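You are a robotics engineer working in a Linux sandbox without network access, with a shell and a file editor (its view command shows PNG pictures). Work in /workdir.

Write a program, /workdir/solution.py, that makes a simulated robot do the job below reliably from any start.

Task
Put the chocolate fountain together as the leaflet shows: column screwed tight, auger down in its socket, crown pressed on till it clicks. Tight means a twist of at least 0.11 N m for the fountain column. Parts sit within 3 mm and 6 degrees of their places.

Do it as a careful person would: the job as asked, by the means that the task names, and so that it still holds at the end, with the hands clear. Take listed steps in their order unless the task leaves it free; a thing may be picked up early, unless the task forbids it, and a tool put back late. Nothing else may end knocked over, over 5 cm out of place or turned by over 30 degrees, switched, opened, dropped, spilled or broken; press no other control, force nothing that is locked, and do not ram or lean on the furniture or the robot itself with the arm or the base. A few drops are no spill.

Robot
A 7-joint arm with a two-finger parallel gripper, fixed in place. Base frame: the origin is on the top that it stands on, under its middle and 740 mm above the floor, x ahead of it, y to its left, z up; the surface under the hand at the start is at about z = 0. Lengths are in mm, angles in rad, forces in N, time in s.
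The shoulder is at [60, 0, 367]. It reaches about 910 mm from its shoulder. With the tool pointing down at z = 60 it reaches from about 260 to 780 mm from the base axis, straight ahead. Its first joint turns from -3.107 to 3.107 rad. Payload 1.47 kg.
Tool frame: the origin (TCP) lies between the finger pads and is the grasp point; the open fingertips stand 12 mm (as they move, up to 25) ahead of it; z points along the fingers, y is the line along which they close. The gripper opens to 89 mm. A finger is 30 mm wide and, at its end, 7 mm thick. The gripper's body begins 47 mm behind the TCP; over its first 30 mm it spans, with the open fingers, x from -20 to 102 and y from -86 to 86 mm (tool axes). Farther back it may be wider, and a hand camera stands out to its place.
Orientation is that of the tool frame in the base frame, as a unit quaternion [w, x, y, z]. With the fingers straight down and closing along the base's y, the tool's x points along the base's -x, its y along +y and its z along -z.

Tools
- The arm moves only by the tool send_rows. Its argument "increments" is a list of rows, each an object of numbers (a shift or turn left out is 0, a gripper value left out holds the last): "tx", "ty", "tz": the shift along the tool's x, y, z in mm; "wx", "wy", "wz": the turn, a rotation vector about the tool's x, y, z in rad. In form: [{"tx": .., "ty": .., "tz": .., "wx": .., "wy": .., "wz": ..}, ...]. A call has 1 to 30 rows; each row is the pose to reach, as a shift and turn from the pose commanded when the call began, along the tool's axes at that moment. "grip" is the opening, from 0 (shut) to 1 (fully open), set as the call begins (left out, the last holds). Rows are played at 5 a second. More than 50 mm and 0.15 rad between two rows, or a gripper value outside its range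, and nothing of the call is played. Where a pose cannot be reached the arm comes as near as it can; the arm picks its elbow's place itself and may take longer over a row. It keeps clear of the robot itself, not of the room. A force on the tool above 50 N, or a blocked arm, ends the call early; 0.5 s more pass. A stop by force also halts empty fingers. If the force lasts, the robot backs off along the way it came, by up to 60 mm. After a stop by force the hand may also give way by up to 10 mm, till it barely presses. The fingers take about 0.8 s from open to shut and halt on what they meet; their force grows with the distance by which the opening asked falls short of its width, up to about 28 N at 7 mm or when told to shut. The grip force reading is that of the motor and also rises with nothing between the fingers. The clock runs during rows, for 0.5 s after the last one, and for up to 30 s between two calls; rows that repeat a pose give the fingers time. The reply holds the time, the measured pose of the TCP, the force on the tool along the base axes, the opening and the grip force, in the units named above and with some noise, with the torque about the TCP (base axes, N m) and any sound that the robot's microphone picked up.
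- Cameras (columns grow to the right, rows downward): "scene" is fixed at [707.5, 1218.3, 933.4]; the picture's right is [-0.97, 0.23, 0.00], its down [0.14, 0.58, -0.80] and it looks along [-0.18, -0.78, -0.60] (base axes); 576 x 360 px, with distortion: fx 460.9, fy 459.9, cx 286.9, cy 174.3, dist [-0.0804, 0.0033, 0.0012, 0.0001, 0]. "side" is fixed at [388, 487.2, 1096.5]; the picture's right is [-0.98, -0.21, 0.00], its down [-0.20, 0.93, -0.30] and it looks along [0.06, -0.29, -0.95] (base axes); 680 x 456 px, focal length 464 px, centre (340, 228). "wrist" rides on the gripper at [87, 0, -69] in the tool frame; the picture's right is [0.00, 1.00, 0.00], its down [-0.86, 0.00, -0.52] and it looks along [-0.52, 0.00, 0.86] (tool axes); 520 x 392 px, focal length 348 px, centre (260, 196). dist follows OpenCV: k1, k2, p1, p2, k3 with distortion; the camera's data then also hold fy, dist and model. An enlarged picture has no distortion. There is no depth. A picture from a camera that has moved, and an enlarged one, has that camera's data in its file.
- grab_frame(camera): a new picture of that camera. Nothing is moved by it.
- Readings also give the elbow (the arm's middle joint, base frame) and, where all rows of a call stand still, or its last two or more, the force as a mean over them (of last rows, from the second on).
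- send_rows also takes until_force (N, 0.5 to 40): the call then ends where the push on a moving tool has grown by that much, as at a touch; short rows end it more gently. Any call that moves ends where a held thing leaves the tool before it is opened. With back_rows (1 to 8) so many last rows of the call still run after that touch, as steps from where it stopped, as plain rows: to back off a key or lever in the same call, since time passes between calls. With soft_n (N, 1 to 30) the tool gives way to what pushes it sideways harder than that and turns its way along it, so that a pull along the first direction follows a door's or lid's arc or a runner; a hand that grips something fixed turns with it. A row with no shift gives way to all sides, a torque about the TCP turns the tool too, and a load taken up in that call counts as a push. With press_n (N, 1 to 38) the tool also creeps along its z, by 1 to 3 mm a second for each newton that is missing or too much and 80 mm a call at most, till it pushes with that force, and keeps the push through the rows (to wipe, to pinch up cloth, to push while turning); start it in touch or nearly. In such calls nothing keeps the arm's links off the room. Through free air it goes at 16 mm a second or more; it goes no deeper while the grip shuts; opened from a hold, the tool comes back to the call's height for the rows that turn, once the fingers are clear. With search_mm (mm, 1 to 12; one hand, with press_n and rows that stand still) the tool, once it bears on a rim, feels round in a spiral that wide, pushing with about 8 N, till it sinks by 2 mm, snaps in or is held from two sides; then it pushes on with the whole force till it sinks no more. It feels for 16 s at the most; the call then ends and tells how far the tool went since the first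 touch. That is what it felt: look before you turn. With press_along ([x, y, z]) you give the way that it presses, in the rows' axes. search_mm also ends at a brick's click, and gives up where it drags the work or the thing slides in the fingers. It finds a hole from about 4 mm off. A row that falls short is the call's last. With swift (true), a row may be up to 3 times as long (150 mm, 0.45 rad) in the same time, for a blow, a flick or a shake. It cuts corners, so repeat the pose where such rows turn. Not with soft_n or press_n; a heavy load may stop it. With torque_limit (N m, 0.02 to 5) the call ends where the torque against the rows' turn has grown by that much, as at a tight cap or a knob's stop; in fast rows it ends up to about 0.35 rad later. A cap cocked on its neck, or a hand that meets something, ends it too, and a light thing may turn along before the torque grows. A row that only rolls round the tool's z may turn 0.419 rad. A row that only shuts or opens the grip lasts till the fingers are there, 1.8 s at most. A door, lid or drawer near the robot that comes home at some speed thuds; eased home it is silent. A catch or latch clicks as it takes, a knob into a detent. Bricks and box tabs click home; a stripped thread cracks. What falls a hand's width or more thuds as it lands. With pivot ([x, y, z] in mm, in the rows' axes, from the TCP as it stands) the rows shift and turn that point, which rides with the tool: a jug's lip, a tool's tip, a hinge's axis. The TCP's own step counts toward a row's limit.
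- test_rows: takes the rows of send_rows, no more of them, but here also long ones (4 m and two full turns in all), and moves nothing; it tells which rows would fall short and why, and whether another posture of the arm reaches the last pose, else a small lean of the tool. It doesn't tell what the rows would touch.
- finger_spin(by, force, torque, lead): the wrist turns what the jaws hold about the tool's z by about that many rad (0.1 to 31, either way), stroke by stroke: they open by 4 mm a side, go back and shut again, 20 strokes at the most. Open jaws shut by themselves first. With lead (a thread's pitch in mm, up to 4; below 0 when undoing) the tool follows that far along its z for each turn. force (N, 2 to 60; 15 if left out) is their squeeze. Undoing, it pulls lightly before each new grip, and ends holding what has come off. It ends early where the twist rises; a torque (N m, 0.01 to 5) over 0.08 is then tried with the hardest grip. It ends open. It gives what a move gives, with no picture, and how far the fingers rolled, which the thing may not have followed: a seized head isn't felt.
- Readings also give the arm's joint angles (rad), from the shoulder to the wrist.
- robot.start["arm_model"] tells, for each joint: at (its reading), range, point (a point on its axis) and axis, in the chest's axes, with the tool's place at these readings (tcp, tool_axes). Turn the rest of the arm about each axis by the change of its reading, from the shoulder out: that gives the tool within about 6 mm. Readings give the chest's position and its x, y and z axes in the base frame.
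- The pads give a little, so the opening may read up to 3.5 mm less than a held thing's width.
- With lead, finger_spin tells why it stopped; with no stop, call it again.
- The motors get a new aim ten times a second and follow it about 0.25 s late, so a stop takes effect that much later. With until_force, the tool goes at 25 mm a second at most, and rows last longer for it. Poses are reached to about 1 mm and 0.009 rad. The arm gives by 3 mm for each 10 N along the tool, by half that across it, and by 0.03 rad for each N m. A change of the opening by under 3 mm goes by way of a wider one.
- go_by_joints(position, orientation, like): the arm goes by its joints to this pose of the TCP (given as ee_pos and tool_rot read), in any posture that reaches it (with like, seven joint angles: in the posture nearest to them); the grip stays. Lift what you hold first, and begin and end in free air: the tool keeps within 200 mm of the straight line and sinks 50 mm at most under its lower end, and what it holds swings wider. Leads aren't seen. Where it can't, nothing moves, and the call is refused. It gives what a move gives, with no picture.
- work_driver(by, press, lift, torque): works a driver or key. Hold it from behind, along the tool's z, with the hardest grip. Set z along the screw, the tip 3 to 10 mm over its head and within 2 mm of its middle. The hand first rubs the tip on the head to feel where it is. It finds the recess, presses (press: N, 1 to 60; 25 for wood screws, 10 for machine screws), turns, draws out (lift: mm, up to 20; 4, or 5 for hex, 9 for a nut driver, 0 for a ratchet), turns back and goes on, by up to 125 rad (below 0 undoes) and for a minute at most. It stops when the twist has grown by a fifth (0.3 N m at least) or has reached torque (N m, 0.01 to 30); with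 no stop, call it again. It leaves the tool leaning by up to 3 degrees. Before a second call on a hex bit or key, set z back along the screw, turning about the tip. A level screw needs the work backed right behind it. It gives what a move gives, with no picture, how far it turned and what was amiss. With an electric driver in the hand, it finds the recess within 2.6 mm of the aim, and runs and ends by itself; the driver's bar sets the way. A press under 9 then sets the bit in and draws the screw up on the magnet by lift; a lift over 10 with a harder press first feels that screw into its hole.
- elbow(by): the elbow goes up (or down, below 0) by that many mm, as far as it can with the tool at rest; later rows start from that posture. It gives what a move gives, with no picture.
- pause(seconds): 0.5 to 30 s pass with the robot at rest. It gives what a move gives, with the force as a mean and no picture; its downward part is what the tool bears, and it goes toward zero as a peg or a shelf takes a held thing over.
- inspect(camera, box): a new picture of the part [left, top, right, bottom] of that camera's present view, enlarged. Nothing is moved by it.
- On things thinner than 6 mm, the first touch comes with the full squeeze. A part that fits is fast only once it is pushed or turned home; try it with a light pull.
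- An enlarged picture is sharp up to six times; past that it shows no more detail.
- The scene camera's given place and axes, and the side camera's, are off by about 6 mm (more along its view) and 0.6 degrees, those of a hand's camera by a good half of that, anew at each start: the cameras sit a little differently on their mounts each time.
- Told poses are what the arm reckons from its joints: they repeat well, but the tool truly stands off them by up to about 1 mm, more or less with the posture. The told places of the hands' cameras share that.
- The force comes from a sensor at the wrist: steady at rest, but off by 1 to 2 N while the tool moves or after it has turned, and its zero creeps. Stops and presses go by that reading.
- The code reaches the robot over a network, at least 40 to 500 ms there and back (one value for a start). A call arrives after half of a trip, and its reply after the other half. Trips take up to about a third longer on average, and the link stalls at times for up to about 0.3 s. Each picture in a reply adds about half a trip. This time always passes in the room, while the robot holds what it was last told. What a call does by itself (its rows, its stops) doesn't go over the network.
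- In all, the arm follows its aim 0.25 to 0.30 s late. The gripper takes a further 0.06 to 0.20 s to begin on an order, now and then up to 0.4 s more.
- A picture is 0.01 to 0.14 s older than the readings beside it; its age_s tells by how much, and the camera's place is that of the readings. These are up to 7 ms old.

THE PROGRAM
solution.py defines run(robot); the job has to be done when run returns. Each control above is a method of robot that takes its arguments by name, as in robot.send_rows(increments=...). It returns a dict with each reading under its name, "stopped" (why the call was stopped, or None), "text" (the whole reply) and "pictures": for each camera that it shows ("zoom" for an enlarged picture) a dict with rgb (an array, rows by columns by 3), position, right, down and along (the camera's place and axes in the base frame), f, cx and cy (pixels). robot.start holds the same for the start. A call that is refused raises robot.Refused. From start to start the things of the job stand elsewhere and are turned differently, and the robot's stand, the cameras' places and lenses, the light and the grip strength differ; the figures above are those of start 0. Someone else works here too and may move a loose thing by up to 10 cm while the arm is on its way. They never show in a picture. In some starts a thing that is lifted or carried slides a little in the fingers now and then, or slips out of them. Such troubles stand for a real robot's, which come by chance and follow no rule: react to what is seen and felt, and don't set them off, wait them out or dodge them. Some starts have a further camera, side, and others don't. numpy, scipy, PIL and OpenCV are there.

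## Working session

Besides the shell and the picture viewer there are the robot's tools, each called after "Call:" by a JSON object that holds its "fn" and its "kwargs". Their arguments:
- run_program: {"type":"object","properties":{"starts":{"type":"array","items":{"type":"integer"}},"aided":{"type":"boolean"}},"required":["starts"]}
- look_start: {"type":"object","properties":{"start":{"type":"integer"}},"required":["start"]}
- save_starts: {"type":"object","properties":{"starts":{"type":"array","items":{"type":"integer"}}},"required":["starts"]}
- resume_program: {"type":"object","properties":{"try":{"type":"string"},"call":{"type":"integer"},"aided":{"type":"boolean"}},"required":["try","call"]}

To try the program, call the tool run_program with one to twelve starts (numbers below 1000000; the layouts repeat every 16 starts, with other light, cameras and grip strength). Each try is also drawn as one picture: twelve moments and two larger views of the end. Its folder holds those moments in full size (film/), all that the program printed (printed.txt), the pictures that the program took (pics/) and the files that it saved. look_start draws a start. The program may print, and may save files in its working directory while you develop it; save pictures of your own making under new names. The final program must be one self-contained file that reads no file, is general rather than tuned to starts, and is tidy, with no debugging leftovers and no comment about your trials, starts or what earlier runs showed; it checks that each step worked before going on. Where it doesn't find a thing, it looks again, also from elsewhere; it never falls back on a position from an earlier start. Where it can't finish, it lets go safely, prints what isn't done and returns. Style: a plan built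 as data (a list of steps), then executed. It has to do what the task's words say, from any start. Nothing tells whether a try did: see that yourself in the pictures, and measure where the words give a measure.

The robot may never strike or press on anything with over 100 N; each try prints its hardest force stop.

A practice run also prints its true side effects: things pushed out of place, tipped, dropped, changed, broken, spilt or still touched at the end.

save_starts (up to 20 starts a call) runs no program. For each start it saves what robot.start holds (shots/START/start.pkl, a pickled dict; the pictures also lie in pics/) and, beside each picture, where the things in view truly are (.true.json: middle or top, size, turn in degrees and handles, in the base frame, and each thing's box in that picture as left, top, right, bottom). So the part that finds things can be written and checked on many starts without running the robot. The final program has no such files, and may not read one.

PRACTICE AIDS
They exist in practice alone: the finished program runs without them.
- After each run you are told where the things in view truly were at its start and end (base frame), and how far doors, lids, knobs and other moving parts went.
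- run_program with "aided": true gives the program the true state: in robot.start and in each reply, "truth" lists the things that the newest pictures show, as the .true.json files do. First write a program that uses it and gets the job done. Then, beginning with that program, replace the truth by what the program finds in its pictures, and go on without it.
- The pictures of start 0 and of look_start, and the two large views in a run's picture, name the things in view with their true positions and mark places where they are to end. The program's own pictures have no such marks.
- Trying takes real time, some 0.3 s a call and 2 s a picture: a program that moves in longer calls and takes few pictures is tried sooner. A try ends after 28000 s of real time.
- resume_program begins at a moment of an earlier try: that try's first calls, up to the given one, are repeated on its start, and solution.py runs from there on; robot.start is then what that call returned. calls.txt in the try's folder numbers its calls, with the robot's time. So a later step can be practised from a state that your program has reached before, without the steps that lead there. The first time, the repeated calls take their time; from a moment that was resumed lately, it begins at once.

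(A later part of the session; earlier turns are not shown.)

View /workdir/v/a.png

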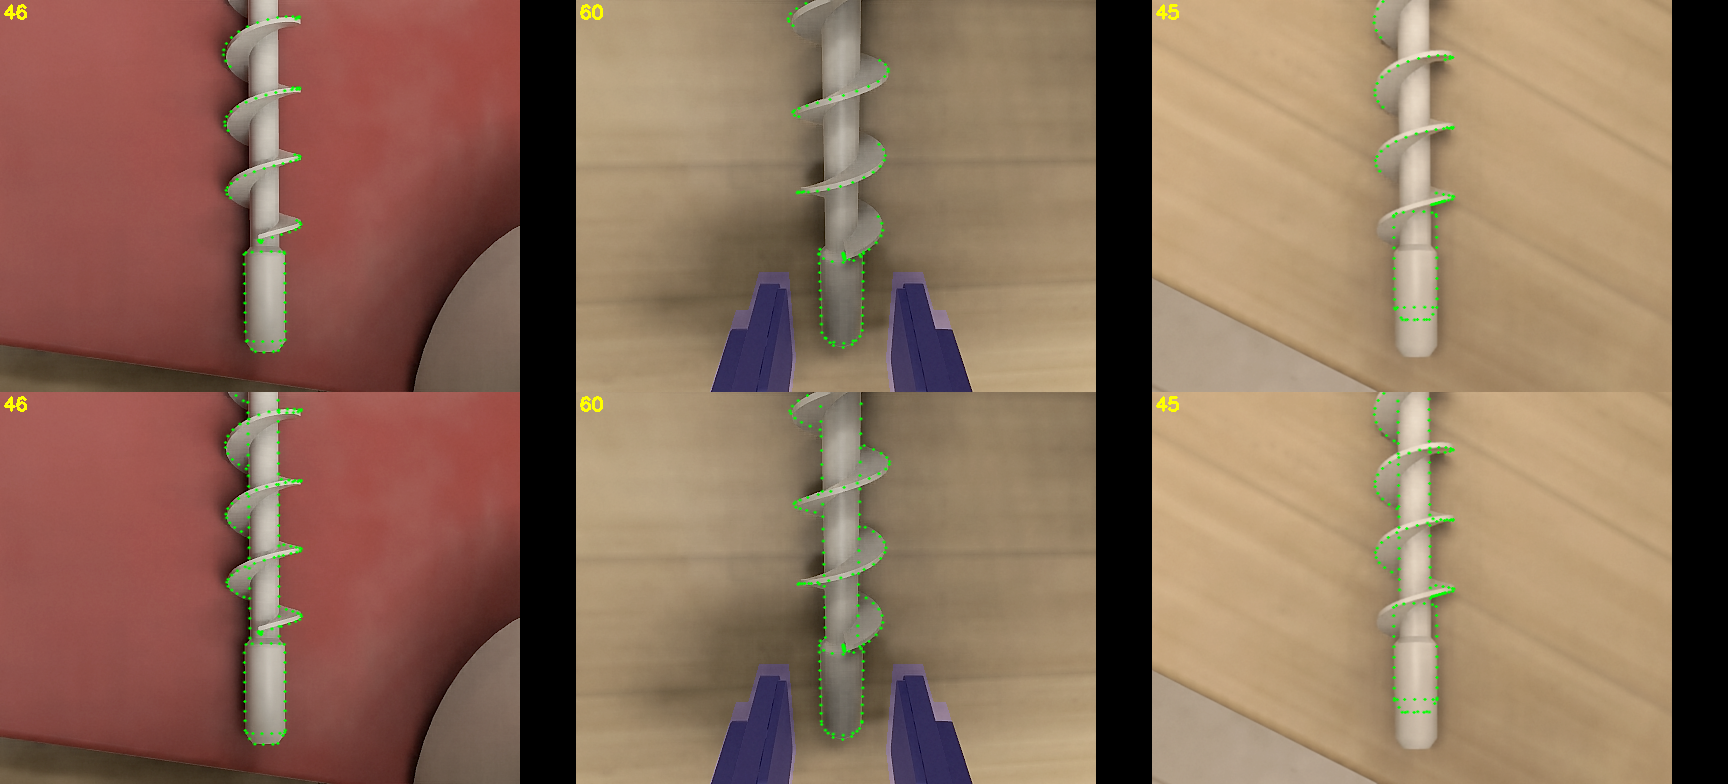

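```bash
cd /workdir && wc -l src/*.py && cat src/00_head.py src/10_shapes.py
```

```text
  102 src/00_head.py
  239 src/10_shapes.py
  235 src/20_vision.py
  133 src/25_search.py
  394 src/30_arm.py
  287 src/40_eyes.py
  389 src/50_job.py
   38 src/60_plan.py
 1817 total
"""Puts the chocolate fountain together in the leaflet's order.

The parts are found by matching the edges of their shapes to the hand camera's pictures.
The job is the list PLAN at the end of the file. Lengths are in mm, angles in rad unless
named as degrees, and a pose is a 4 x 4 matrix in the robot's base frame.
"""
from collections import namedtuple
from contextlib import suppress
from functools import cache
from itertools import permutations, product

import cv2
import numpy as np
from numpy.lib.stride_tricks import sliding_window_view
from numpy.linalg import inv, norm
from scipy.ndimage import grey_closing
from scipy.optimize import least_squares
from scipy.spatial.transform import Rotation

X, Y, Z = np.eye(3)


class Trouble(Exception):
    """A step did not go as meant."""


class BadHold(Trouble):
    """The held part had better be put down."""


class NoWay(Trouble):
    """The arm cannot get there."""


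# ---------------------------------------------------------------- geometry

def unit(v):
    return v / (norm(v, axis=-1, keepdims=True) + 1e-12)


def pose(shift=(0, 0, 0), turn=(0, 0, 0)):
    T = np.eye(4)
    T[:3, :3] = cv2.Rodrigues(np.array(turn, float))[0]
    T[:3, 3] = shift
    return T


def frame(origin, z, x=None):
    """The pose at origin with that z axis, and its x axis as near to x as may be."""
    z = unit(np.asarray(z, float))
    if x is None:
        x = X if abs(z[0]) < 0.9 else Y
    y = unit(np.cross(z, x))
    T = np.eye(4)
    T[:3] = np.c_[np.cross(y, z), y, z, origin]
    return T


def carry(T, points):
    return np.asarray(points, float) @ T[:3, :3].T + T[:3, 3]


def local(T, points):
    return (np.asarray(points, float) - T[:3, 3]) @ T[:3, :3]


def on_axis(T, height):
    return T[:3, 3] + height * T[:3, 2]


def shifted(T, shift):
    return pose(shift) @ T


def turned(T, turn, about):
    return pose(about, turn) @ pose(-np.asarray(about)) @ T


def turn_of(T):
    return Rotation.from_matrix(T[..., :3, :3]).as_rotvec()


def heading(angle):
    return np.array([np.cos(angle), np.sin(angle), 0.0])


def bearing_of(v):
    return np.arctan2(v[1], v[0])


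def degrees_between(a, b):
    return float(np.degrees(np.arccos(np.clip(unit(a) @ unit(b), -1, 1))))


def corners(xs, ys, zs):
    return np.array(list(product(xs, ys, zs)), float)


def around(count):
    return np.arange(count) * 2 * np.pi / count


# ---------------------------------------------------------------- the parts' shapes

class Shape:
    """One or more bodies of revolution about z.

    profiles: corners (radius, height, weight) of each section, counterclockwise. The weight tells
    how clearly the corner shows as a ring; a side between two corners of no weight has no outline.
    fins: outlines, counterclockwise, of flat pieces that stand out from the body.
    envelope: a section that holds the fins too.
    """

    def __init__(self, *profiles, fins=(), fin_thickness=0.0, spin_period=0.0, envelope=None):
        self.profiles = [np.array(profile, float) for profile in profiles]
        first, second = (np.concatenate([np.roll(p, -ahead, axis=0) for p in self.profiles]) for ahead in (0, 1))
        self.rings, self.outlined = first[first[:, 2] > 0], first[:, 2] + second[:, 2] > 0
        self.start, self.end = first[:, :2], second[:, :2]
        self.normal = unit((self.end - self.start)[:, ::-1] * [1, -1])
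        self.fins, self.fin_thickness = np.array(fins, float).reshape(-1, 2, 3), fin_thickness
        self.spin_period = spin_period
        sections = [p[:, :2] for p in self.profiles] if envelope is None else [np.array(envelope, float)]
        outer = np.concatenate(sections)
        hull = cv2.convexHull(np.float32(np.r_[outer, outer * [-1, 1]]))[:, 0]
        self.hull = np.array(sorted(hull[hull[:, 0] >= 0].tolist(), key=lambda corner: corner[1]))
        self.radius, self.height = outer.max(axis=0)
        self.reach = np.hypot(self.radius, self.height / 2)
        air = np.ones((int(self.height) + 241, int(self.radius) + 121), np.uint8)
        for section in sections:
            cv2.fillPoly(air, [np.round(section + [0, 120]).astype(np.int32)], 0)
        self.field = cv2.distanceTransform(air, cv2.DIST_L2, cv2.DIST_MASK_PRECISE)

    def middle(self, T):
        return on_axis(T, self.height / 2)

    def distance(self, T, points):
        """How far the points are from the body at pose T, up to about 120 mm."""
        p = local(T, points)
        rows = np.clip(p[..., 2] + 120.5, 0, self.field.shape[0] - 1).astype(int)
        columns = np.minimum(np.hypot(p[..., 0], p[..., 1]) + 0.5, self.field.shape[1] - 1).astype(int)
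        return self.field[rows, columns]

    def hides(self, points, eye):
        """Which points the body hides from the eye, all in the body's own frame."""
        d = unit(eye - points)
        nr, nh = self.normal.T
        a, b, e = ((m[:, :2] * n[:, :2]).sum(1)[:, None] for m, n in ((d, d), (points, d), (points, points)))
        u = (self.normal * self.start).sum(1) - nh * points[:, 2:]
        v = nh * d[:, 2:]
        disc = nr ** 2 * (b * b - a * e) + 2 * b * u * v + a * u * u + e * v * v
        root = np.abs(nr) * np.sqrt(np.maximum(disc, 0))
        low, high = np.minimum(self.start, self.end) - 0.01, np.maximum(self.start, self.end) + 0.01
        far = norm(eye - points, axis=1)[:, None]
        hidden = np.zeros(len(points), bool)
        for sign in (1, -1):
            t = (sign * root - nr ** 2 * b - u * v) / (nr ** 2 * a - v * v + 1e-12)
            r, h = np.sqrt(np.abs(a * t * t + 2 * b * t + e)), points[:, 2:] + t * d[:, 2:]
            hidden |= ((disc >= 0) & (t > 0.4) & (t < far) & (r > low[:, 0]) & (r < high[:, 0])
                       & (h > low[:, 1]) & (h < high[:, 1])).any(1)
        return hidden

    def edges(self, eye, step):
        """Points, tangents and weights of the edges that the eye sees, in the body's frame."""
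        points, tangents, weights = [], [], []
        for r, h, weight in self.rings:
            angle = around(max(8, int(2 * np.pi * r / step)))
            c, s = np.cos(angle), np.sin(angle)
            points.append(np.stack([r * c, r * s, h + 0 * c], 1))
            tangents.append(np.stack([-s, c, 0 * c], 1))
            weights.append(weight + 0 * c)
        to_eye = eye - self.fins[:, 0]
        upper_edge = np.sign(np.cross(self.fins[:, 1] - self.fins[:, 0], to_eye)[:, 2] * to_eye[:, 2])
        lines = list(self.fins + upper_edge[:, None, None] * self.fin_thickness / 2 * Z)
        away, bearing = np.hypot(eye[0], eye[1]) + 1e-9, np.arctan2(eye[1], eye[0])
        for r0, h0, r1, h1, nr, nh in np.c_[self.start, self.end, self.normal][self.outlined]:
            cosine = (r0 - nh * (eye[2] - h0) / nr) / away if nr > 0.1 else 2
            if abs(cosine) < 1 and h1 - h0 > 2:
                for side in (1, -1):
                    out = heading(bearing + side * np.arccos(cosine))
                    lines.append((r0 * out + h0 * Z, r1 * out + h1 * Z))
        a, b = np.reshape(lines, (-1, 2, 3)).transpose(1, 0, 2)
        lengths = norm(b - a, axis=1)
        run = np.arange(step / 2, lengths.sum(), step)
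        line = np.searchsorted(np.cumsum(lengths), run)
        tangents.append(unit(b - a)[line])
        points.append(b[line] - (np.cumsum(lengths)[line] - run)[:, None] * tangents[-1])
        weights.append(np.ones(len(run)))
        points, tangents, weights = map(np.concatenate, (points, tangents, weights))
        seen = ~self.hides(points, eye)
        return points[seen], tangents[seen], weights[seen]


def tier_shape(rim, knee, bore, height):
    neck = height - 13
    return Shape([(rim, 0, 1), (*knee, 0), (bore + 4.1, neck, 0.6), (bore + 4.1, height - 0.7, 0.3),
                  (bore + 3.3, height, 0.8), (bore, height, 1), (bore, neck - 1.4, 0.7), (bore + 1.5, neck - 3, 0),
                  (knee[0] - 1, knee[1] - 2.5, 0), (rim - 3, 0, 0.5)])


def spokes(inner, outer, half_width, height):
    outline = [(inner, -half_width, height), (outer, -half_width, height),
               (outer, half_width, height), (inner, half_width, height)]
    return [carry(pose(turn=angle * Z), line) for angle in around(6) for line in zip(outline, outline[1:])]


def flight(radius, top, pitch, turns):
    """The rim of the auger's flight. Its upper end tells how the auger is turned, so it counts manifold."""
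    points = [radius * heading(2 * np.pi * t) + (top + pitch * t) * Z for t in np.linspace(-turns, 0, 163)]
    return list(zip(points, points[1:])) + 8 * [(points[-1] - 0.5 * X, (6, 0, top + 0.5))]


def drawing(lines, radius, height):
    """The shape of a thing that is known by straight lines alone."""
    return Shape([(0, 0, 0), (1, 0, 0), (0, 1, 0)], fins=lines, spin_period=2 * np.pi,
                 envelope=[(0, 0), (radius, 0), (0, height)])


def board_shape():
    rim = [(*BOARD_HALF * side, BOARD_TOP) for side in np.array([(1, 1), (-1, 1), (-1, -1), (1, -1), (1, 1)])]
    return drawing(list(zip(rim, rim[1:])), 250, BOARD_TOP)


def leaflet_shape():
    up = unit(np.array([0, LEAFLET_LEAN, LEAFLET_HEIGHT]))
    lines = [(x * X + 7 * up, x * X + 272 * up) for x in (-201, -121, -40, 40, 121, 201)]
    lines += [(x * X, x * X + 305 * up) for x in (-LEAFLET_HALF_WIDTH, LEAFLET_HALF_WIDTH)]
    lines += [(-201 * X + s * up, 201 * X + s * up) for s in (0, 140, 272, 305)]
    return drawing(lines, 120, LEAFLET_HEIGHT)


BOARD_HALF, BOARD_TOP = np.array([350, 140]), 10.0
HOLDER_ON_BOARD = (-165, 75, BOARD_TOP)
TABLE_HALF = np.array([600, 400])
LEAFLET_HALF_WIDTH, LEAFLET_PROP, LEAFLET_LEAN, LEAFLET_DEPTH, LEAFLET_HEIGHT = 210, 140, 150, 195, 265

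SHAPES = {
    'board': board_shape(),
    'leaflet': leaflet_shape(),
    'base': Shape([(0, 3.5, 0), (78, 3.5, 0.5), (68, 56, 0), (64, 60, 0), (98, 93.5, 0.1), (98, 96, 1), (90.9, 96, 1),
                   (62, 66, 1), (17.9, 66, 1), (17.9, 76.5, 1), (16.4, 78, 1), (6.45, 78, 1), (6.45, 60, 0),
                   (0, 60, 0)]),
    'column': Shape([(25, 0, 0.7), (25, 62, 0.8), (22, 62, 0.6), (22, 94, 0.8), (19, 94, 0.6), (19, 126, 0.8),
                     (16, 126, 0.6), (16, 165, 1.5), (13.4, 165, 0.5), (12.4, 164, 1.5), (12.4, 14, 0),
                     (18.4, 14, 0), (18.4, 1, 1), (19.4, 0, 1)]),
    'auger': Shape([(0, 0, 0), (5, 0, 0.3), (5, 18, 0), (11.4, 18, 1), (11.4, 26, 1), (9, 26, 0), (9, 160, 0),
                    (4.5, 160, 0), (4.5, 167.5, 0), (6.25, 169.5, 1), (6.25, 196.5, 3), (4, 200, 2), (0, 200, 0)],
                   fins=flight(11.4, 166.5, 20, 6.75), fin_thickness=-0.4, spin_period=2 * np.pi,
                   envelope=[(0, 0), (5, 0), (5, 18), (11.4, 18), (11.4, 166), (6, 169), (6, 200), (0, 200)]),
    'lying auger': Shape([(0, 0, 0), (4.5, 0, 0.1), (4.5, 200, 0.1), (0, 200, 0)], fins=flight(11.4, 166.5, 20, 6.75)[:-8]),
    'holder': Shape([(23.5, 0, 0.7), (23.5, 28, 1), (21.5, 30, 0), (12.5, 30, 0.5), (12.5, 0, 0)]),
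    'large tier': tier_shape(64, (49, 14), 22.4, 35),
    'medium tier': tier_shape(52, (40, 11.5), 19.4, 31),
    'small tier': tier_shape(41, (31, 10), 16.4, 28),
    'crown': Shape([(20.5, 0, 0.5), (20.5, 14, 0), (27, 19, 0.5), (27, 30, 1), (24, 30, 1), (24, 20, 0.8),
                    (12.4, 15.5, 1), (12.4, 12, 0.4), (16.2, 12, 0), (16.2, 1, 0.5), (17.2, 0, 0.5)]),
    'guide': Shape([(11.1, 0, 0.3), (11.1, 7, 0), (12.3, 7, 0), (12.3, 28.4, 0.7), (10.5, 31, 0), (0.75, 31, 0.5),
                    (0.75, 26, 0), (6.6, 26, 0), (6.6, 0, 0.5)],
                   fins=spokes(12.4, 27.7, 2.8, 9), fin_thickness=2.1, spin_period=np.pi / 3,
                   envelope=[(0, 0), (11, 0), (11, 7), (28, 7), (28, 11), (12.3, 11), (12.3, 30), (0, 31)]),
}


# ---------------------------------------------------------------- how the parts are held and where they go

# A grip: the tool's pose in the part's frame, the part's width there, how far the fingers open
# for it, and how awkward it is. It may be turned about the part's axis at will.
Grip = namedtuple('Grip', 'tool width opening cost')

# A part: the height of its seat on the base; how far above the seat it enters its close fit, and how far
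# above it it comes to rest by its own weight; by how many degrees it may stand askew, at what tilts it lies
# when fallen, and from what tilts it rights itself; and its grips.
Part = namedtuple('Part', 'seat entry proud tilts fallen rights grips')

CAMERA_MOUNT = frame((86.7, 0, -69.4), (-0.517, 0, 0.856), Y)


def tip_reach(gap):
    """How far the fingertips stand ahead of the TCP at this opening."""
    return np.sqrt(55 ** 2 - (gap / 2 - 9) ** 2) - 30


def across(*rows):
    """Grips across the part, with the camera on either side.

    A row: the tool's lean from the part's axis (degrees), how far beside the axis and at what height
    of the part the pads' leading corner lies, the width, and the cost.
    """
    grips = []
    for lean, beside, height, width, cost in rows:
        for side in (1, -1) if lean else (1,):
            corner = pose((-side * beside, 0, height), (np.pi - side * np.radians(lean)) * Y)
            grips.append(Grip(corner @ pose((-15 * side, 0, -tip_reach(width))), width, width + 18, cost))
    return grips


def on_flats(grips):
    """The auger's grips, turned onto the flats of its head. Those where the camera looks along it are awkward."""
    return [Grip(pose(turn=np.pi / 12 * Z) @ tool, width, opening, cost + 2 * (abs((tool @ CAMERA_MOUNT)[0, 3]) < 70))
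            for tool, width, opening, cost in grips]


def pinches(name):
    """Grips on the thin rim of a tier."""
    (rim, _), (r, h) = SHAPES[name].start[:2]
    slope = unit(np.array([r - rim, 0, h]))
    return [Grip(frame((rim - 1.5) * X + (0.26 * rim - tip_reach(3)) * slope, slope, side * Y), 3, 12, 3)
            for side in (1, -1)]


PARTS = {
    'base': Part(0, 0, 0, (0, 5), (), (), []),
    'column': Part(66, 12, 5.7, (0, 4), (94,), (0,), across(
        (0, 15, 131, 32, 0), (20, 11, 130, 32, 0.4), (45, 6, 98, 38, 1), (55, 5, 66, 44, 0.9), (70, -2, 66, 44, 1),
        (85, -9, 66, 44, 1.3), (120, -13, 30, 50, 2), (140, -13, 30, 50, 2.5), (90, -6, 30, 50, 3),
        (140, -13, 15, 50, 3.5))),
    'auger': Part(60, 153, 0, (0, 3), (90,), (), on_flats(across(
        (0, 15, 173.5, 12, 0), (20, 10, 173, 12, 0.3), (40, 5, 174, 12, 1.2), (60, 6, 175, 12, 2),
        (80, -1, 175, 12, 2.5), (90, -7, 18, 23, 3), (90, -7, 75, 23, 3), (90, -7, 130, 23, 3)))),
    'large tier': Part(108.3, 33, 0, (0, 8, 17, 27, 38), (180,), (0, 35, 62), across(
        (45, 1, 23.5, 53, 0), (38, 2, 23.5, 53, 0.5), (55, 0, 23.5, 53, 0.7), (0, 15, 24, 53, 1)
    ) + pinches('large tier')),
    'medium tier': Part(144.2, 33, 0, (0, 9, 18, 28, 39), (180,), (0, 35, 62), across(
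        (30, 5, 19.5, 47, 0), (42, 2, 19.5, 47, 0.2), (55, 0, 19.5, 47, 0.9), (0, 15, 20, 47, 1)
    ) + pinches('medium tier')),
    'small tier': Part(179.2, 40, 0, (0, 11, 23, 36), (180,), (0, 35, 60), across(
        (0, 15, 17.5, 41, 0), (20, 8, 16.5, 41, 0.3), (40, 2, 16.5, 41, 0.8)
    ) + pinches('small tier')),
    'crown': Part(219, 12, 1, (0, 14, 28, 42), (72, 180), (0, 35), across(
        (0, 15, 4, 54, 0), (0, 15, 10, 54, 0.8), (20, 8, 10, 54, 1), (40, 2, 10, 54, 1.3), (60, 0, 10, 54, 1.8),
        (85, -6, 9, 54, 2), (110, -10, -14.5, 41, 2.5), (120, -14, -12.5, 41, 2.5))),
    'guide': Part(242, 18, 0, (0, 13, 26, 40), (128, 180), (0, 35, 55), across(
        (0, 15, 14, 25, 0), (20, 8, 13, 25, 0.3), (40, 2, 13, 25, 0.8), (55, 0, 13, 25, 1.5), (75, -2, 13, 25, 2),
        (80, -2, -4, 54, 2.5), (95, -8, -5, 54, 2.5), (120, -13, -2, 54, 3), (150, -19, 7, 54, 3))),
}


def assembled(names):
    """The shape of the base with these parts in their seats."""
    return Shape(*[SHAPES[name].profiles[0] + (0, PARTS[name].seat, 0) for name in names])
```

```bash
cd /workdir && cat src/50_job.py
```

```text
# ---------------------------------------------------------------- handling the parts

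STAND_OFF, LIFT, CARRYING_HEIGHT = 70.0, 45.0, 70.0
CREEP = dict(step=1.5, until_force=4)
GUARDED = dict(step=5, until_force=5)
LIFTING = dict(step=5, until_force=12)
THREAD_PITCH, TIGHTENING = 3.0, 0.25


def tool_poses(T, grip, count=24):
    """The tool's poses for that grip on a part at pose T, all round the part's axis."""
    return [T @ pose(turn=spin * Z) @ grip.tool for spin in around(count)]


def grip_balls(grip):
    return np.r_[finger_balls(grip.width), finger_balls(grip.opening), palm_balls(grip.opening)]


def backed(tool, far=STAND_OFF):
    return tool @ pose(-far * Z)


def least_cost(routes, default):
    return routes[0].cost if routes else default


def out_of_line(name, T):
    """By how much a six-sided part at pose T in its seat's frame is turned from where it should be."""
    return ((bearing_of(T[:3, 0]) + np.pi / 6) % (np.pi / 3) - np.pi / 6) * bool(SHAPES[name].spin_period)


def leaning(name, tool, tilt):
    """The pose of the part at rest at the origin, tilted by so many degrees as to raise the tool that holds it."""
    shape = SHAPES[name]
    T = pose(turn=np.radians(tilt) * unit(np.cross(tool[:3, 2], -Z) + 1e-3 * tool[:3, 1]))
    return resting(shape, shifted(T, -shape.middle(T)), 0)


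def least_tilt(name, grip):
    """The least tilt at which the part can be let go on the bench with that grip."""
    balls = np.r_[grip_balls(grip), [WRIST_BALL]]
    return next((tilt for tilt in PARTS[name].rights + PARTS[name].fallen
                 if np.all(carry(leaning(name, grip.tool, tilt) @ grip.tool, balls[:, :3])[:, 2] > balls[:, 3] + 2)), 180)


class Job:
    """The steps of the plan. Each checks its result, and may be begun anew after a Trouble."""

    def __init__(self, robot):
        self.arm = Arm(robot)
        self.eyes = Eyes(self.arm)

    @property
    def room(self):
        return self.arm.room

    def hover(self, name):
        """How far above its seat the part is clear of the fountain."""
        return self.room.shapes['base'].height + 25 - PARTS[name].seat

    def threaded(self, name, T):
        """Whether the part at pose T is on the fountain, at whatever height."""
        p = local(self.room.seat(name), T[:3, 3])
        return norm(p[:2]) < 10 and p[2] < self.hover(name) - 15 and T[2, 2] > 0.8

    def seat_routes(self, name, grip, margin=1.5):
        """Routes from above that bring the part to its seat; a six-sided one in line with the base."""
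        seat = self.room.seat(name)
        paths = [[shifted(T, rise * seat[:3, 2]) for rise in np.linspace(self.hover(name), 0, 4)] + [backed(T)]
                 for T in tool_poses(seat, grip, 6 if SHAPES[name].spin_period else 24)]
        return self.arm.routes(paths, grip_balls(grip), margin, skip=(name,))

    def pick_routes(self, name, T, cramped=False):
        """Ways to take the part at pose T, as grips and tool poses, and their routes.

        Grips with which the part can be put on come first, then those with which it can be set upright.
        cramped: the fingers open no more than they must, and more ways are tried.
        """
        ways, routes, keyed = [], [], name == 'guide' or (name == 'auger' and T[2, 2] > 0.9)
        for grip in PARTS[name].grips:
            grip = grip._replace(opening=grip.width + 8) if cramped else grip
            tools = tool_poses(T, grip, 12 if keyed else 96 if cramped else 24)
            paths = [[backed(G, share * STAND_OFF) for share in (1, 0.5, 0.2, 0)]
                     + [shifted(G, share * LIFT * Z) for share in (0.5, 1)] for G in tools]
            found = self.arm.routes(paths, grip_balls(grip), 2, grip.cost, skip=(name,))
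            if found:
                onward = least_cost(self.seat_routes(name, grip), 10 + least_tilt(name, grip) / 20)
                routes += [Route(cost + onward, len(ways) + index, joints) for cost, index, joints in found]
            ways += [(grip, G) for G in tools]
        return ways, sorted(routes, key=lambda route: route.cost)

    def pick(self, name):
        arm, room = self.arm, self.room
        roomy, cramped = (self.pick_routes(name, room.parts[name], tight) for tight in (False, True))
        ways, routes = cramped if least_cost(cramped[1], 99) + 6 < least_cost(roomy[1], 99) else roomy
        arm.grip, tool = ways[arm.travel(routes)]
        tool = self.follow(name, tool, 8)
        self.approach(name, tool)
        try:
            arm.settle(self.follow(name, tool, 4), 0.4)
            arm.set_gap(0, 4)
            if not -4.5 < arm.gap - arm.grip.width < 3:
                raise Trouble(f'the fingers closed to {arm.gap:.0f} mm, not on the {arm.grip.width} mm of the {name}')
        except Trouble:
            self.release()
            raise
        arm.held, arm.in_hand, arm.clicked = name, inv(arm.tcp) @ room.parts.pop(name), False
        if name == 'auger' and norm(arm.part[:3, 3] - room.parts['holder'][:3, 3]) < 10:
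            room.parts['holder'] = pose(arm.part[:3, 3])
        if not self.threaded(name, arm.part) and not arm.line(shifted(arm.tcp, LIFT * Z), **LIFTING):
            raise Trouble(f'lifting the {name} was stopped: {arm.reading["stopped"]}')

    def follow(self, name, tool, span):
        """Looks at the part again, and moves the tool pose along with what has changed."""
        before = self.room.parts[name]
        score, T = self.eyes.spot(name, before, (0, 4), span)
        if score < SURE:
            raise Trouble(f'the {name} is no longer where it was seen')
        unspun = frame(T[:3, 3], T[:3, 2], before[:3, 0])
        self.room.parts[name] = T if name == 'guide' else unspun
        return unspun @ inv(before) @ tool

    def approach(self, name, tool):
        self.arm.set_gap(self.arm.grip.opening)
        self.arm.settle(backed(tool), 0.6)
        if not self.arm.line(tool, **GUARDED):
            self.arm.line(backed(tool), step=10)
            raise Trouble(f'the fingers met something on their way to the {name}')

    def release(self):
        """Opens the fingers and draws them back."""
        arm = self.arm
        if arm.held:
            self.room.parts[arm.held], arm.held = arm.part, None
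        arm.set_gap(arm.grip.opening, 3)
        arm.line(backed(arm.tcp), **GUARDED)

    def note_loss(self):
        """If the fingers have closed on nothing, or on the fountain, counts the part as having fallen straight down."""
        arm, name = self.arm, self.arm.held
        if not name:
            return
        T, seat = arm.part, self.room.seat(name)
        over_fountain = norm(local(seat, T[:3, 3])[:2]) < 15
        if arm.gap < 0.15 * arm.grip.width or (over_fountain and name != 'column' and arm.gap < arm.grip.width - 5.5):
            fallen = resting(SHAPES[name], T, self.room.ground(T[:3, 3]))
            arm.held, self.room.parts[name] = None, seat if over_fountain else fallen
            arm.set_gap(arm.grip.opening)
            raise Trouble(f'the {name} slipped out of the fingers')

    def check_hold(self):
        """Looks at the held part. Deep in its fit it is mostly hidden, and can only have slid along its axis."""
        arm, before = self.arm, self.arm.in_hand
        deep = self.threaded(arm.held, arm.part) and self.above_seat() < PARTS[arm.held].entry - 50
        seen = self.eyes.check_hand()
        self.note_loss()
        if deep:
            arm.in_hand = before @ pose(local(before, arm.in_hand[:3, 3]) * Z)
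        elif not seen:
            raise BadHold(f'the {arm.held} does not show where it should be held')

    def above_seat(self):
        return local(self.room.seat(self.arm.held), self.arm.part[:3, 3])[2]

    def over_seat(self, rise):
        """The tool pose that holds the part in line with the fountain, that far above its seat."""
        name, seat = self.arm.held, self.room.seat(self.arm.held)
        T = frame(on_axis(seat, rise), seat[:3, 2], self.arm.part[:3, 0])
        return T @ pose(turn=-out_of_line(name, inv(seat) @ T) * Z) @ inv(self.arm.in_hand)

    def onward_routes(self):
        """The routes to the seat for the part just as it is held."""
        return self.seat_routes(self.arm.held, self.arm.grip._replace(tool=inv(self.arm.in_hand)), -0.5)

    def aim(self):
        """Looks at the fountain and the held part, and brings them into line."""
        if not self.eyes.check_fountain():
            raise BadHold('the fountain is no longer where it was seen')
        self.check_hold()
        self.arm.settle(self.over_seat(self.above_seat()))

    def lower(self, name, feel):
        """Creeps down till the part touches; if that is too soon, feels round by so many mm for the way on."""
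        arm, part = self.arm, PARTS[name]
        stages = [rise for rise in (part.entry + 4, part.entry + 1, part.proud - 5) if rise < self.above_seat() - 1]
        touched = not all(arm.line(self.over_seat(rise), **CREEP) for rise in stages)
        self.note_loss()
        if feel and self.above_seat() > part.proud + 2.5:
            down = -self.room.parts['base'][:3, 2] @ arm.tcp[:3, :3]
            arm.call('send_rows', increments=[{'tz': 0.0}] * 3, press_n=5, press_along=down.tolist(), search_mm=feel)
            if name == 'guide':
                arm.line(self.over_seat(self.above_seat() + 0.5), **CREEP)
        return touched and self.above_seat() < part.proud + 2.5

    def bring_over(self, name):
        """Carries the held part low to a clear spot beside the fountain, and only there up and over it."""
        arm, shape = self.arm, SHAPES[name]
        routes = self.onward_routes()
        if not routes:
            raise BadHold(f'the {name} has to be put down and gripped anew')
        above = arm.model.tcp(routes[0].joints)[0]
        foot = carry(above, arm.in_hand[:3, 3])
        spots, costs = self.free_spots(max(shape.radius, 45), foot)
        paths = [[shifted(above, spot + height * Z - foot) for height in np.linspace(CARRYING_HEIGHT, foot[2], 4)]
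                 for spot in spots]
        with suppress(NoWay):
            arm.travel(arm.routes(paths, arm.hand_balls(), 25, costs))
        arm.rise(self.hover(name) + 30 - self.above_seat())
        arm.travel(routes)

    def thread(self, name):
        """Lowers the held part along the fountain's axis till it rests; a loose tier may slide down the last bit."""
        arm, entry = self.arm, PARTS[name].entry
        if self.above_seat() > entry + 12:
            self.aim()
            if not self.onward_routes():
                raise BadHold(f'the {name} has shifted too far in the fingers')
            arm.line(self.over_seat(entry + 8), **GUARDED)
        for spin, feel in ((0, 0), (0, 3), (0.52, 3), (-0.26, 3), (-0.52, 5)):
            self.note_loss()
            if feel or arm.reading['stopped']:
                arm.line(self.over_seat(self.above_seat() + 8), **LIFTING)
            if name == 'auger':
                arm.in_hand = arm.in_hand @ pose(turn=spin * Z)
            self.aim()
            if (feel and 'tier' in name and not self.onward_routes()) or self.lower(name, feel):
                return
        raise Trouble(f'the {name} stays {self.above_seat():.0f} mm above its seat')

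    def put_on(self, name):
        arm = self.arm
        if not self.threaded(name, arm.part):
            self.bring_over(name)
        try:
            self.thread(name)
        except Trouble:
            self.note_loss()
            up = (self.hover(name) - self.above_seat()) * self.room.parts['base'][:3, 2]
            if not arm.line(shifted(arm.tcp, up), **LIFTING) and self.threaded(name, arm.part):
                self.release()
            raise
        self.release()

    def free_spots(self, reach, near):
        """Level spots on the bench with room for a thing of that reach, and how unhandy each is."""
        room = self.room
        spots = room.spots(40)
        b = np.abs(local(room.board, spots)[:, :2])
        free = np.minimum(room.distance(spots + 20 * Z, ground=False), room.distance(spots + 90 * Z, ground=False))
        from_hand, from_near = (norm(spots[:, :2] - point[:2], axis=1) for point in (self.arm.tcp[:3, 3], near))
        from_edge = (TABLE_HALF - b).min(1)
        costs = (2 * (np.abs((b - BOARD_HALF).max(1)) < reach + 10) + 100 / np.clip(free, 1, 120)
                 + 300 / from_edge + np.abs(norm(spots, axis=1) - 500) / 300 + from_hand / 500 + from_near / 400)
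        usable = np.flatnonzero((free > reach + 15) & (from_edge > 100))
        best = usable[np.argsort(costs[usable])][:40]
        return spots[best], costs[best]

    def resting_places(self, name):
        """Groups of poses in which the held part may be left, with their costs, the better groups first."""
        room = self.room
        spots, costs = self.free_spots(SHAPES[name].reach, room.board[:3, 3])
        for tilt in PARTS[name].rights + PARTS[name].fallen:
            T = leaning(name, inv(self.arm.in_hand), tilt)
            places = [pose(spot + room.ground(spot) * Z, spin * Z) @ T for spot, spin in product(spots, around(12))]
            yield places, np.repeat(costs, 12), tilt in PARTS[name].fallen
        if name == 'auger':
            yield [room.parts['holder'] @ pose(turn=spin * Z) for spin in around(12)], 0.0, False

    def set_down(self):
        """Puts the held part on a free spot from which it can be taken up better: upright, if the grip allows."""
        arm, name = self.arm, self.arm.held
        for places, costs, fallen in self.resting_places(name):
            tools = [place @ inv(arm.in_hand) for place in places]
            paths = [[shifted(G, STAND_OFF * Z), G, backed(G)] for G in tools]
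            routes = arm.routes(paths, grip_balls(arm.grip), 1.5, costs)[:25]
            if fallen:
                routes.sort(key=lambda way: way.cost + least_cost(self.pick_routes(name, places[way.index])[1], 99))
            with suppress(NoWay):
                tool = tools[arm.travel(routes)]
                self.note_loss()
                if arm.line(shifted(tool, 10 * Z), **GUARDED):
                    arm.line(shifted(tool, -8 * Z), **CREEP)
                self.release()
                T = self.room.parts[name]
                T = T if fallen else pose(SHAPES[name].middle(T))
                self.room.parts[name] = resting(SHAPES[name], T, self.room.ground(T[:3, 3]))
                return
        raise Trouble(f'there is no place to put the {name} down')

    def misfit(self, name, proud):
        """What is wrong with how the part sits in its seat, where it may stand proud by so much; or None."""
        T = inv(self.room.seat(name)) @ self.room.parts[name]
        beside, above, askew = norm(SHAPES[name].middle(T)[:2]), T[2, 3], degrees_between(T[:3, 2], Z)
        if name == 'guide':
            askew = np.hypot(askew, np.degrees(out_of_line(name, T)))
        if beside > 2 or not -2 < above < proud + 2 or askew > 4:
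            return f'the {name} is {above:.1f} mm above and {beside:.1f} mm beside its seat, {askew:.0f} degrees askew'
        return None

    def verify(self, name, proud=0.0):
        fault = self.misfit(name, proud) if self.eyes.measure(name) else f'the {name} does not show in its seat'
        if fault:
            raise Trouble(fault)
        if not proud:
            self.room.build(name)

    def survey(self):
        self.eyes.survey()

    def fetch(self, name):
        """Finds the part and takes it up, unless it turns out to be in its seat."""
        room = self.room
        if name in room.parts and self.threaded(name, room.parts[name]) and self.eyes.measure(name):
            if not self.misfit(name, PARTS[name].proud):
                return
        else:
            if SHAPES[name].spin_period:
                self.eyes.read_name_plate()
            self.eyes.find(name)
            if name == 'auger':
                self.eyes.read_flight_end()
        self.pick(name)

    def place(self, name):
        """Fetches the part and puts it on the fountain."""
        try:
            if not self.arm.held:
                self.fetch(name)
            if self.arm.held:
                self.check_hold()
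                self.put_on(name)
        except Trouble as trouble:
            self.note_loss()
            if self.arm.held and isinstance(trouble, (BadHold, NoWay)):
                self.set_down()
                self.eyes.find('base')
            raise
        self.verify(name, PARTS[name].proud)

    def reach_over(self, name, grip):
        """Brings the fingers down along the fountain's axis to the part that stands on it."""
        arm, room = self.arm, self.room
        rise = local(room.seat(name), room.parts[name][:3, 3])[2]
        room.parts[name] = room.seat(name) @ pose(rise * Z)
        arm.grip, tools = grip, tool_poses(room.parts[name], grip)
        tool = tools[arm.travel(arm.routes([[backed(G), G] for G in tools], grip_balls(grip), 2, skip=(name,)))]
        try:
            tool = shifted(tool, self.follow(name, tool, 8)[:3, 3] - tool[:3, 3])
        except Trouble:
            self.eyes.find('base')
            raise
        self.approach(name, tool)
        arm.settle(tool)

    def screw(self, name):
        """Turns the column onto its thread till it is tight."""
        self.reach_over(name, PARTS[name].grips[0])
        before = self.arm.tcp[2, 3]
        stop = self.arm.call('finger_spin', by=20, force=15, lead=THREAD_PITCH, torque=TIGHTENING)['stopped']
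        self.room.parts[name] = shifted(self.room.parts[name], (self.arm.tcp[2, 3] - before) * Z)
        self.release()
        if 'torque asked for' not in str(stop):
            raise Trouble(f'the twist did not rise to {TIGHTENING} N m: {stop}')
        self.verify(name)

    def press(self, name):
        """Presses on the crown's rim with the fingertips till it clicks, unless it has clicked already."""
        arm = self.arm
        if not arm.clicked:
            self.reach_over(name, across((0, 15, SHAPES[name].height + 5, 44, 0))[0]._replace(opening=44))
            above = arm.tcp
            for force in (7, 14, 25):
                if not arm.clicked:
                    arm.line(backed(above, -8 - force / 3), step=1, until_force=force)
                    arm.line(above, step=5)
            self.release()
        if not arm.clicked:
            raise Trouble(f'the {name} has not clicked home')
        self.verify(name)

    def withdraw(self):
        """Leaves the hand empty and well above the work."""
        if self.room is not None:
            self.note_loss()
            if self.arm.held:
                self.set_down()
            self.eyes.face(carry(self.room.board, SWEEP_SPOTS[-1]), 520, 0)
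```

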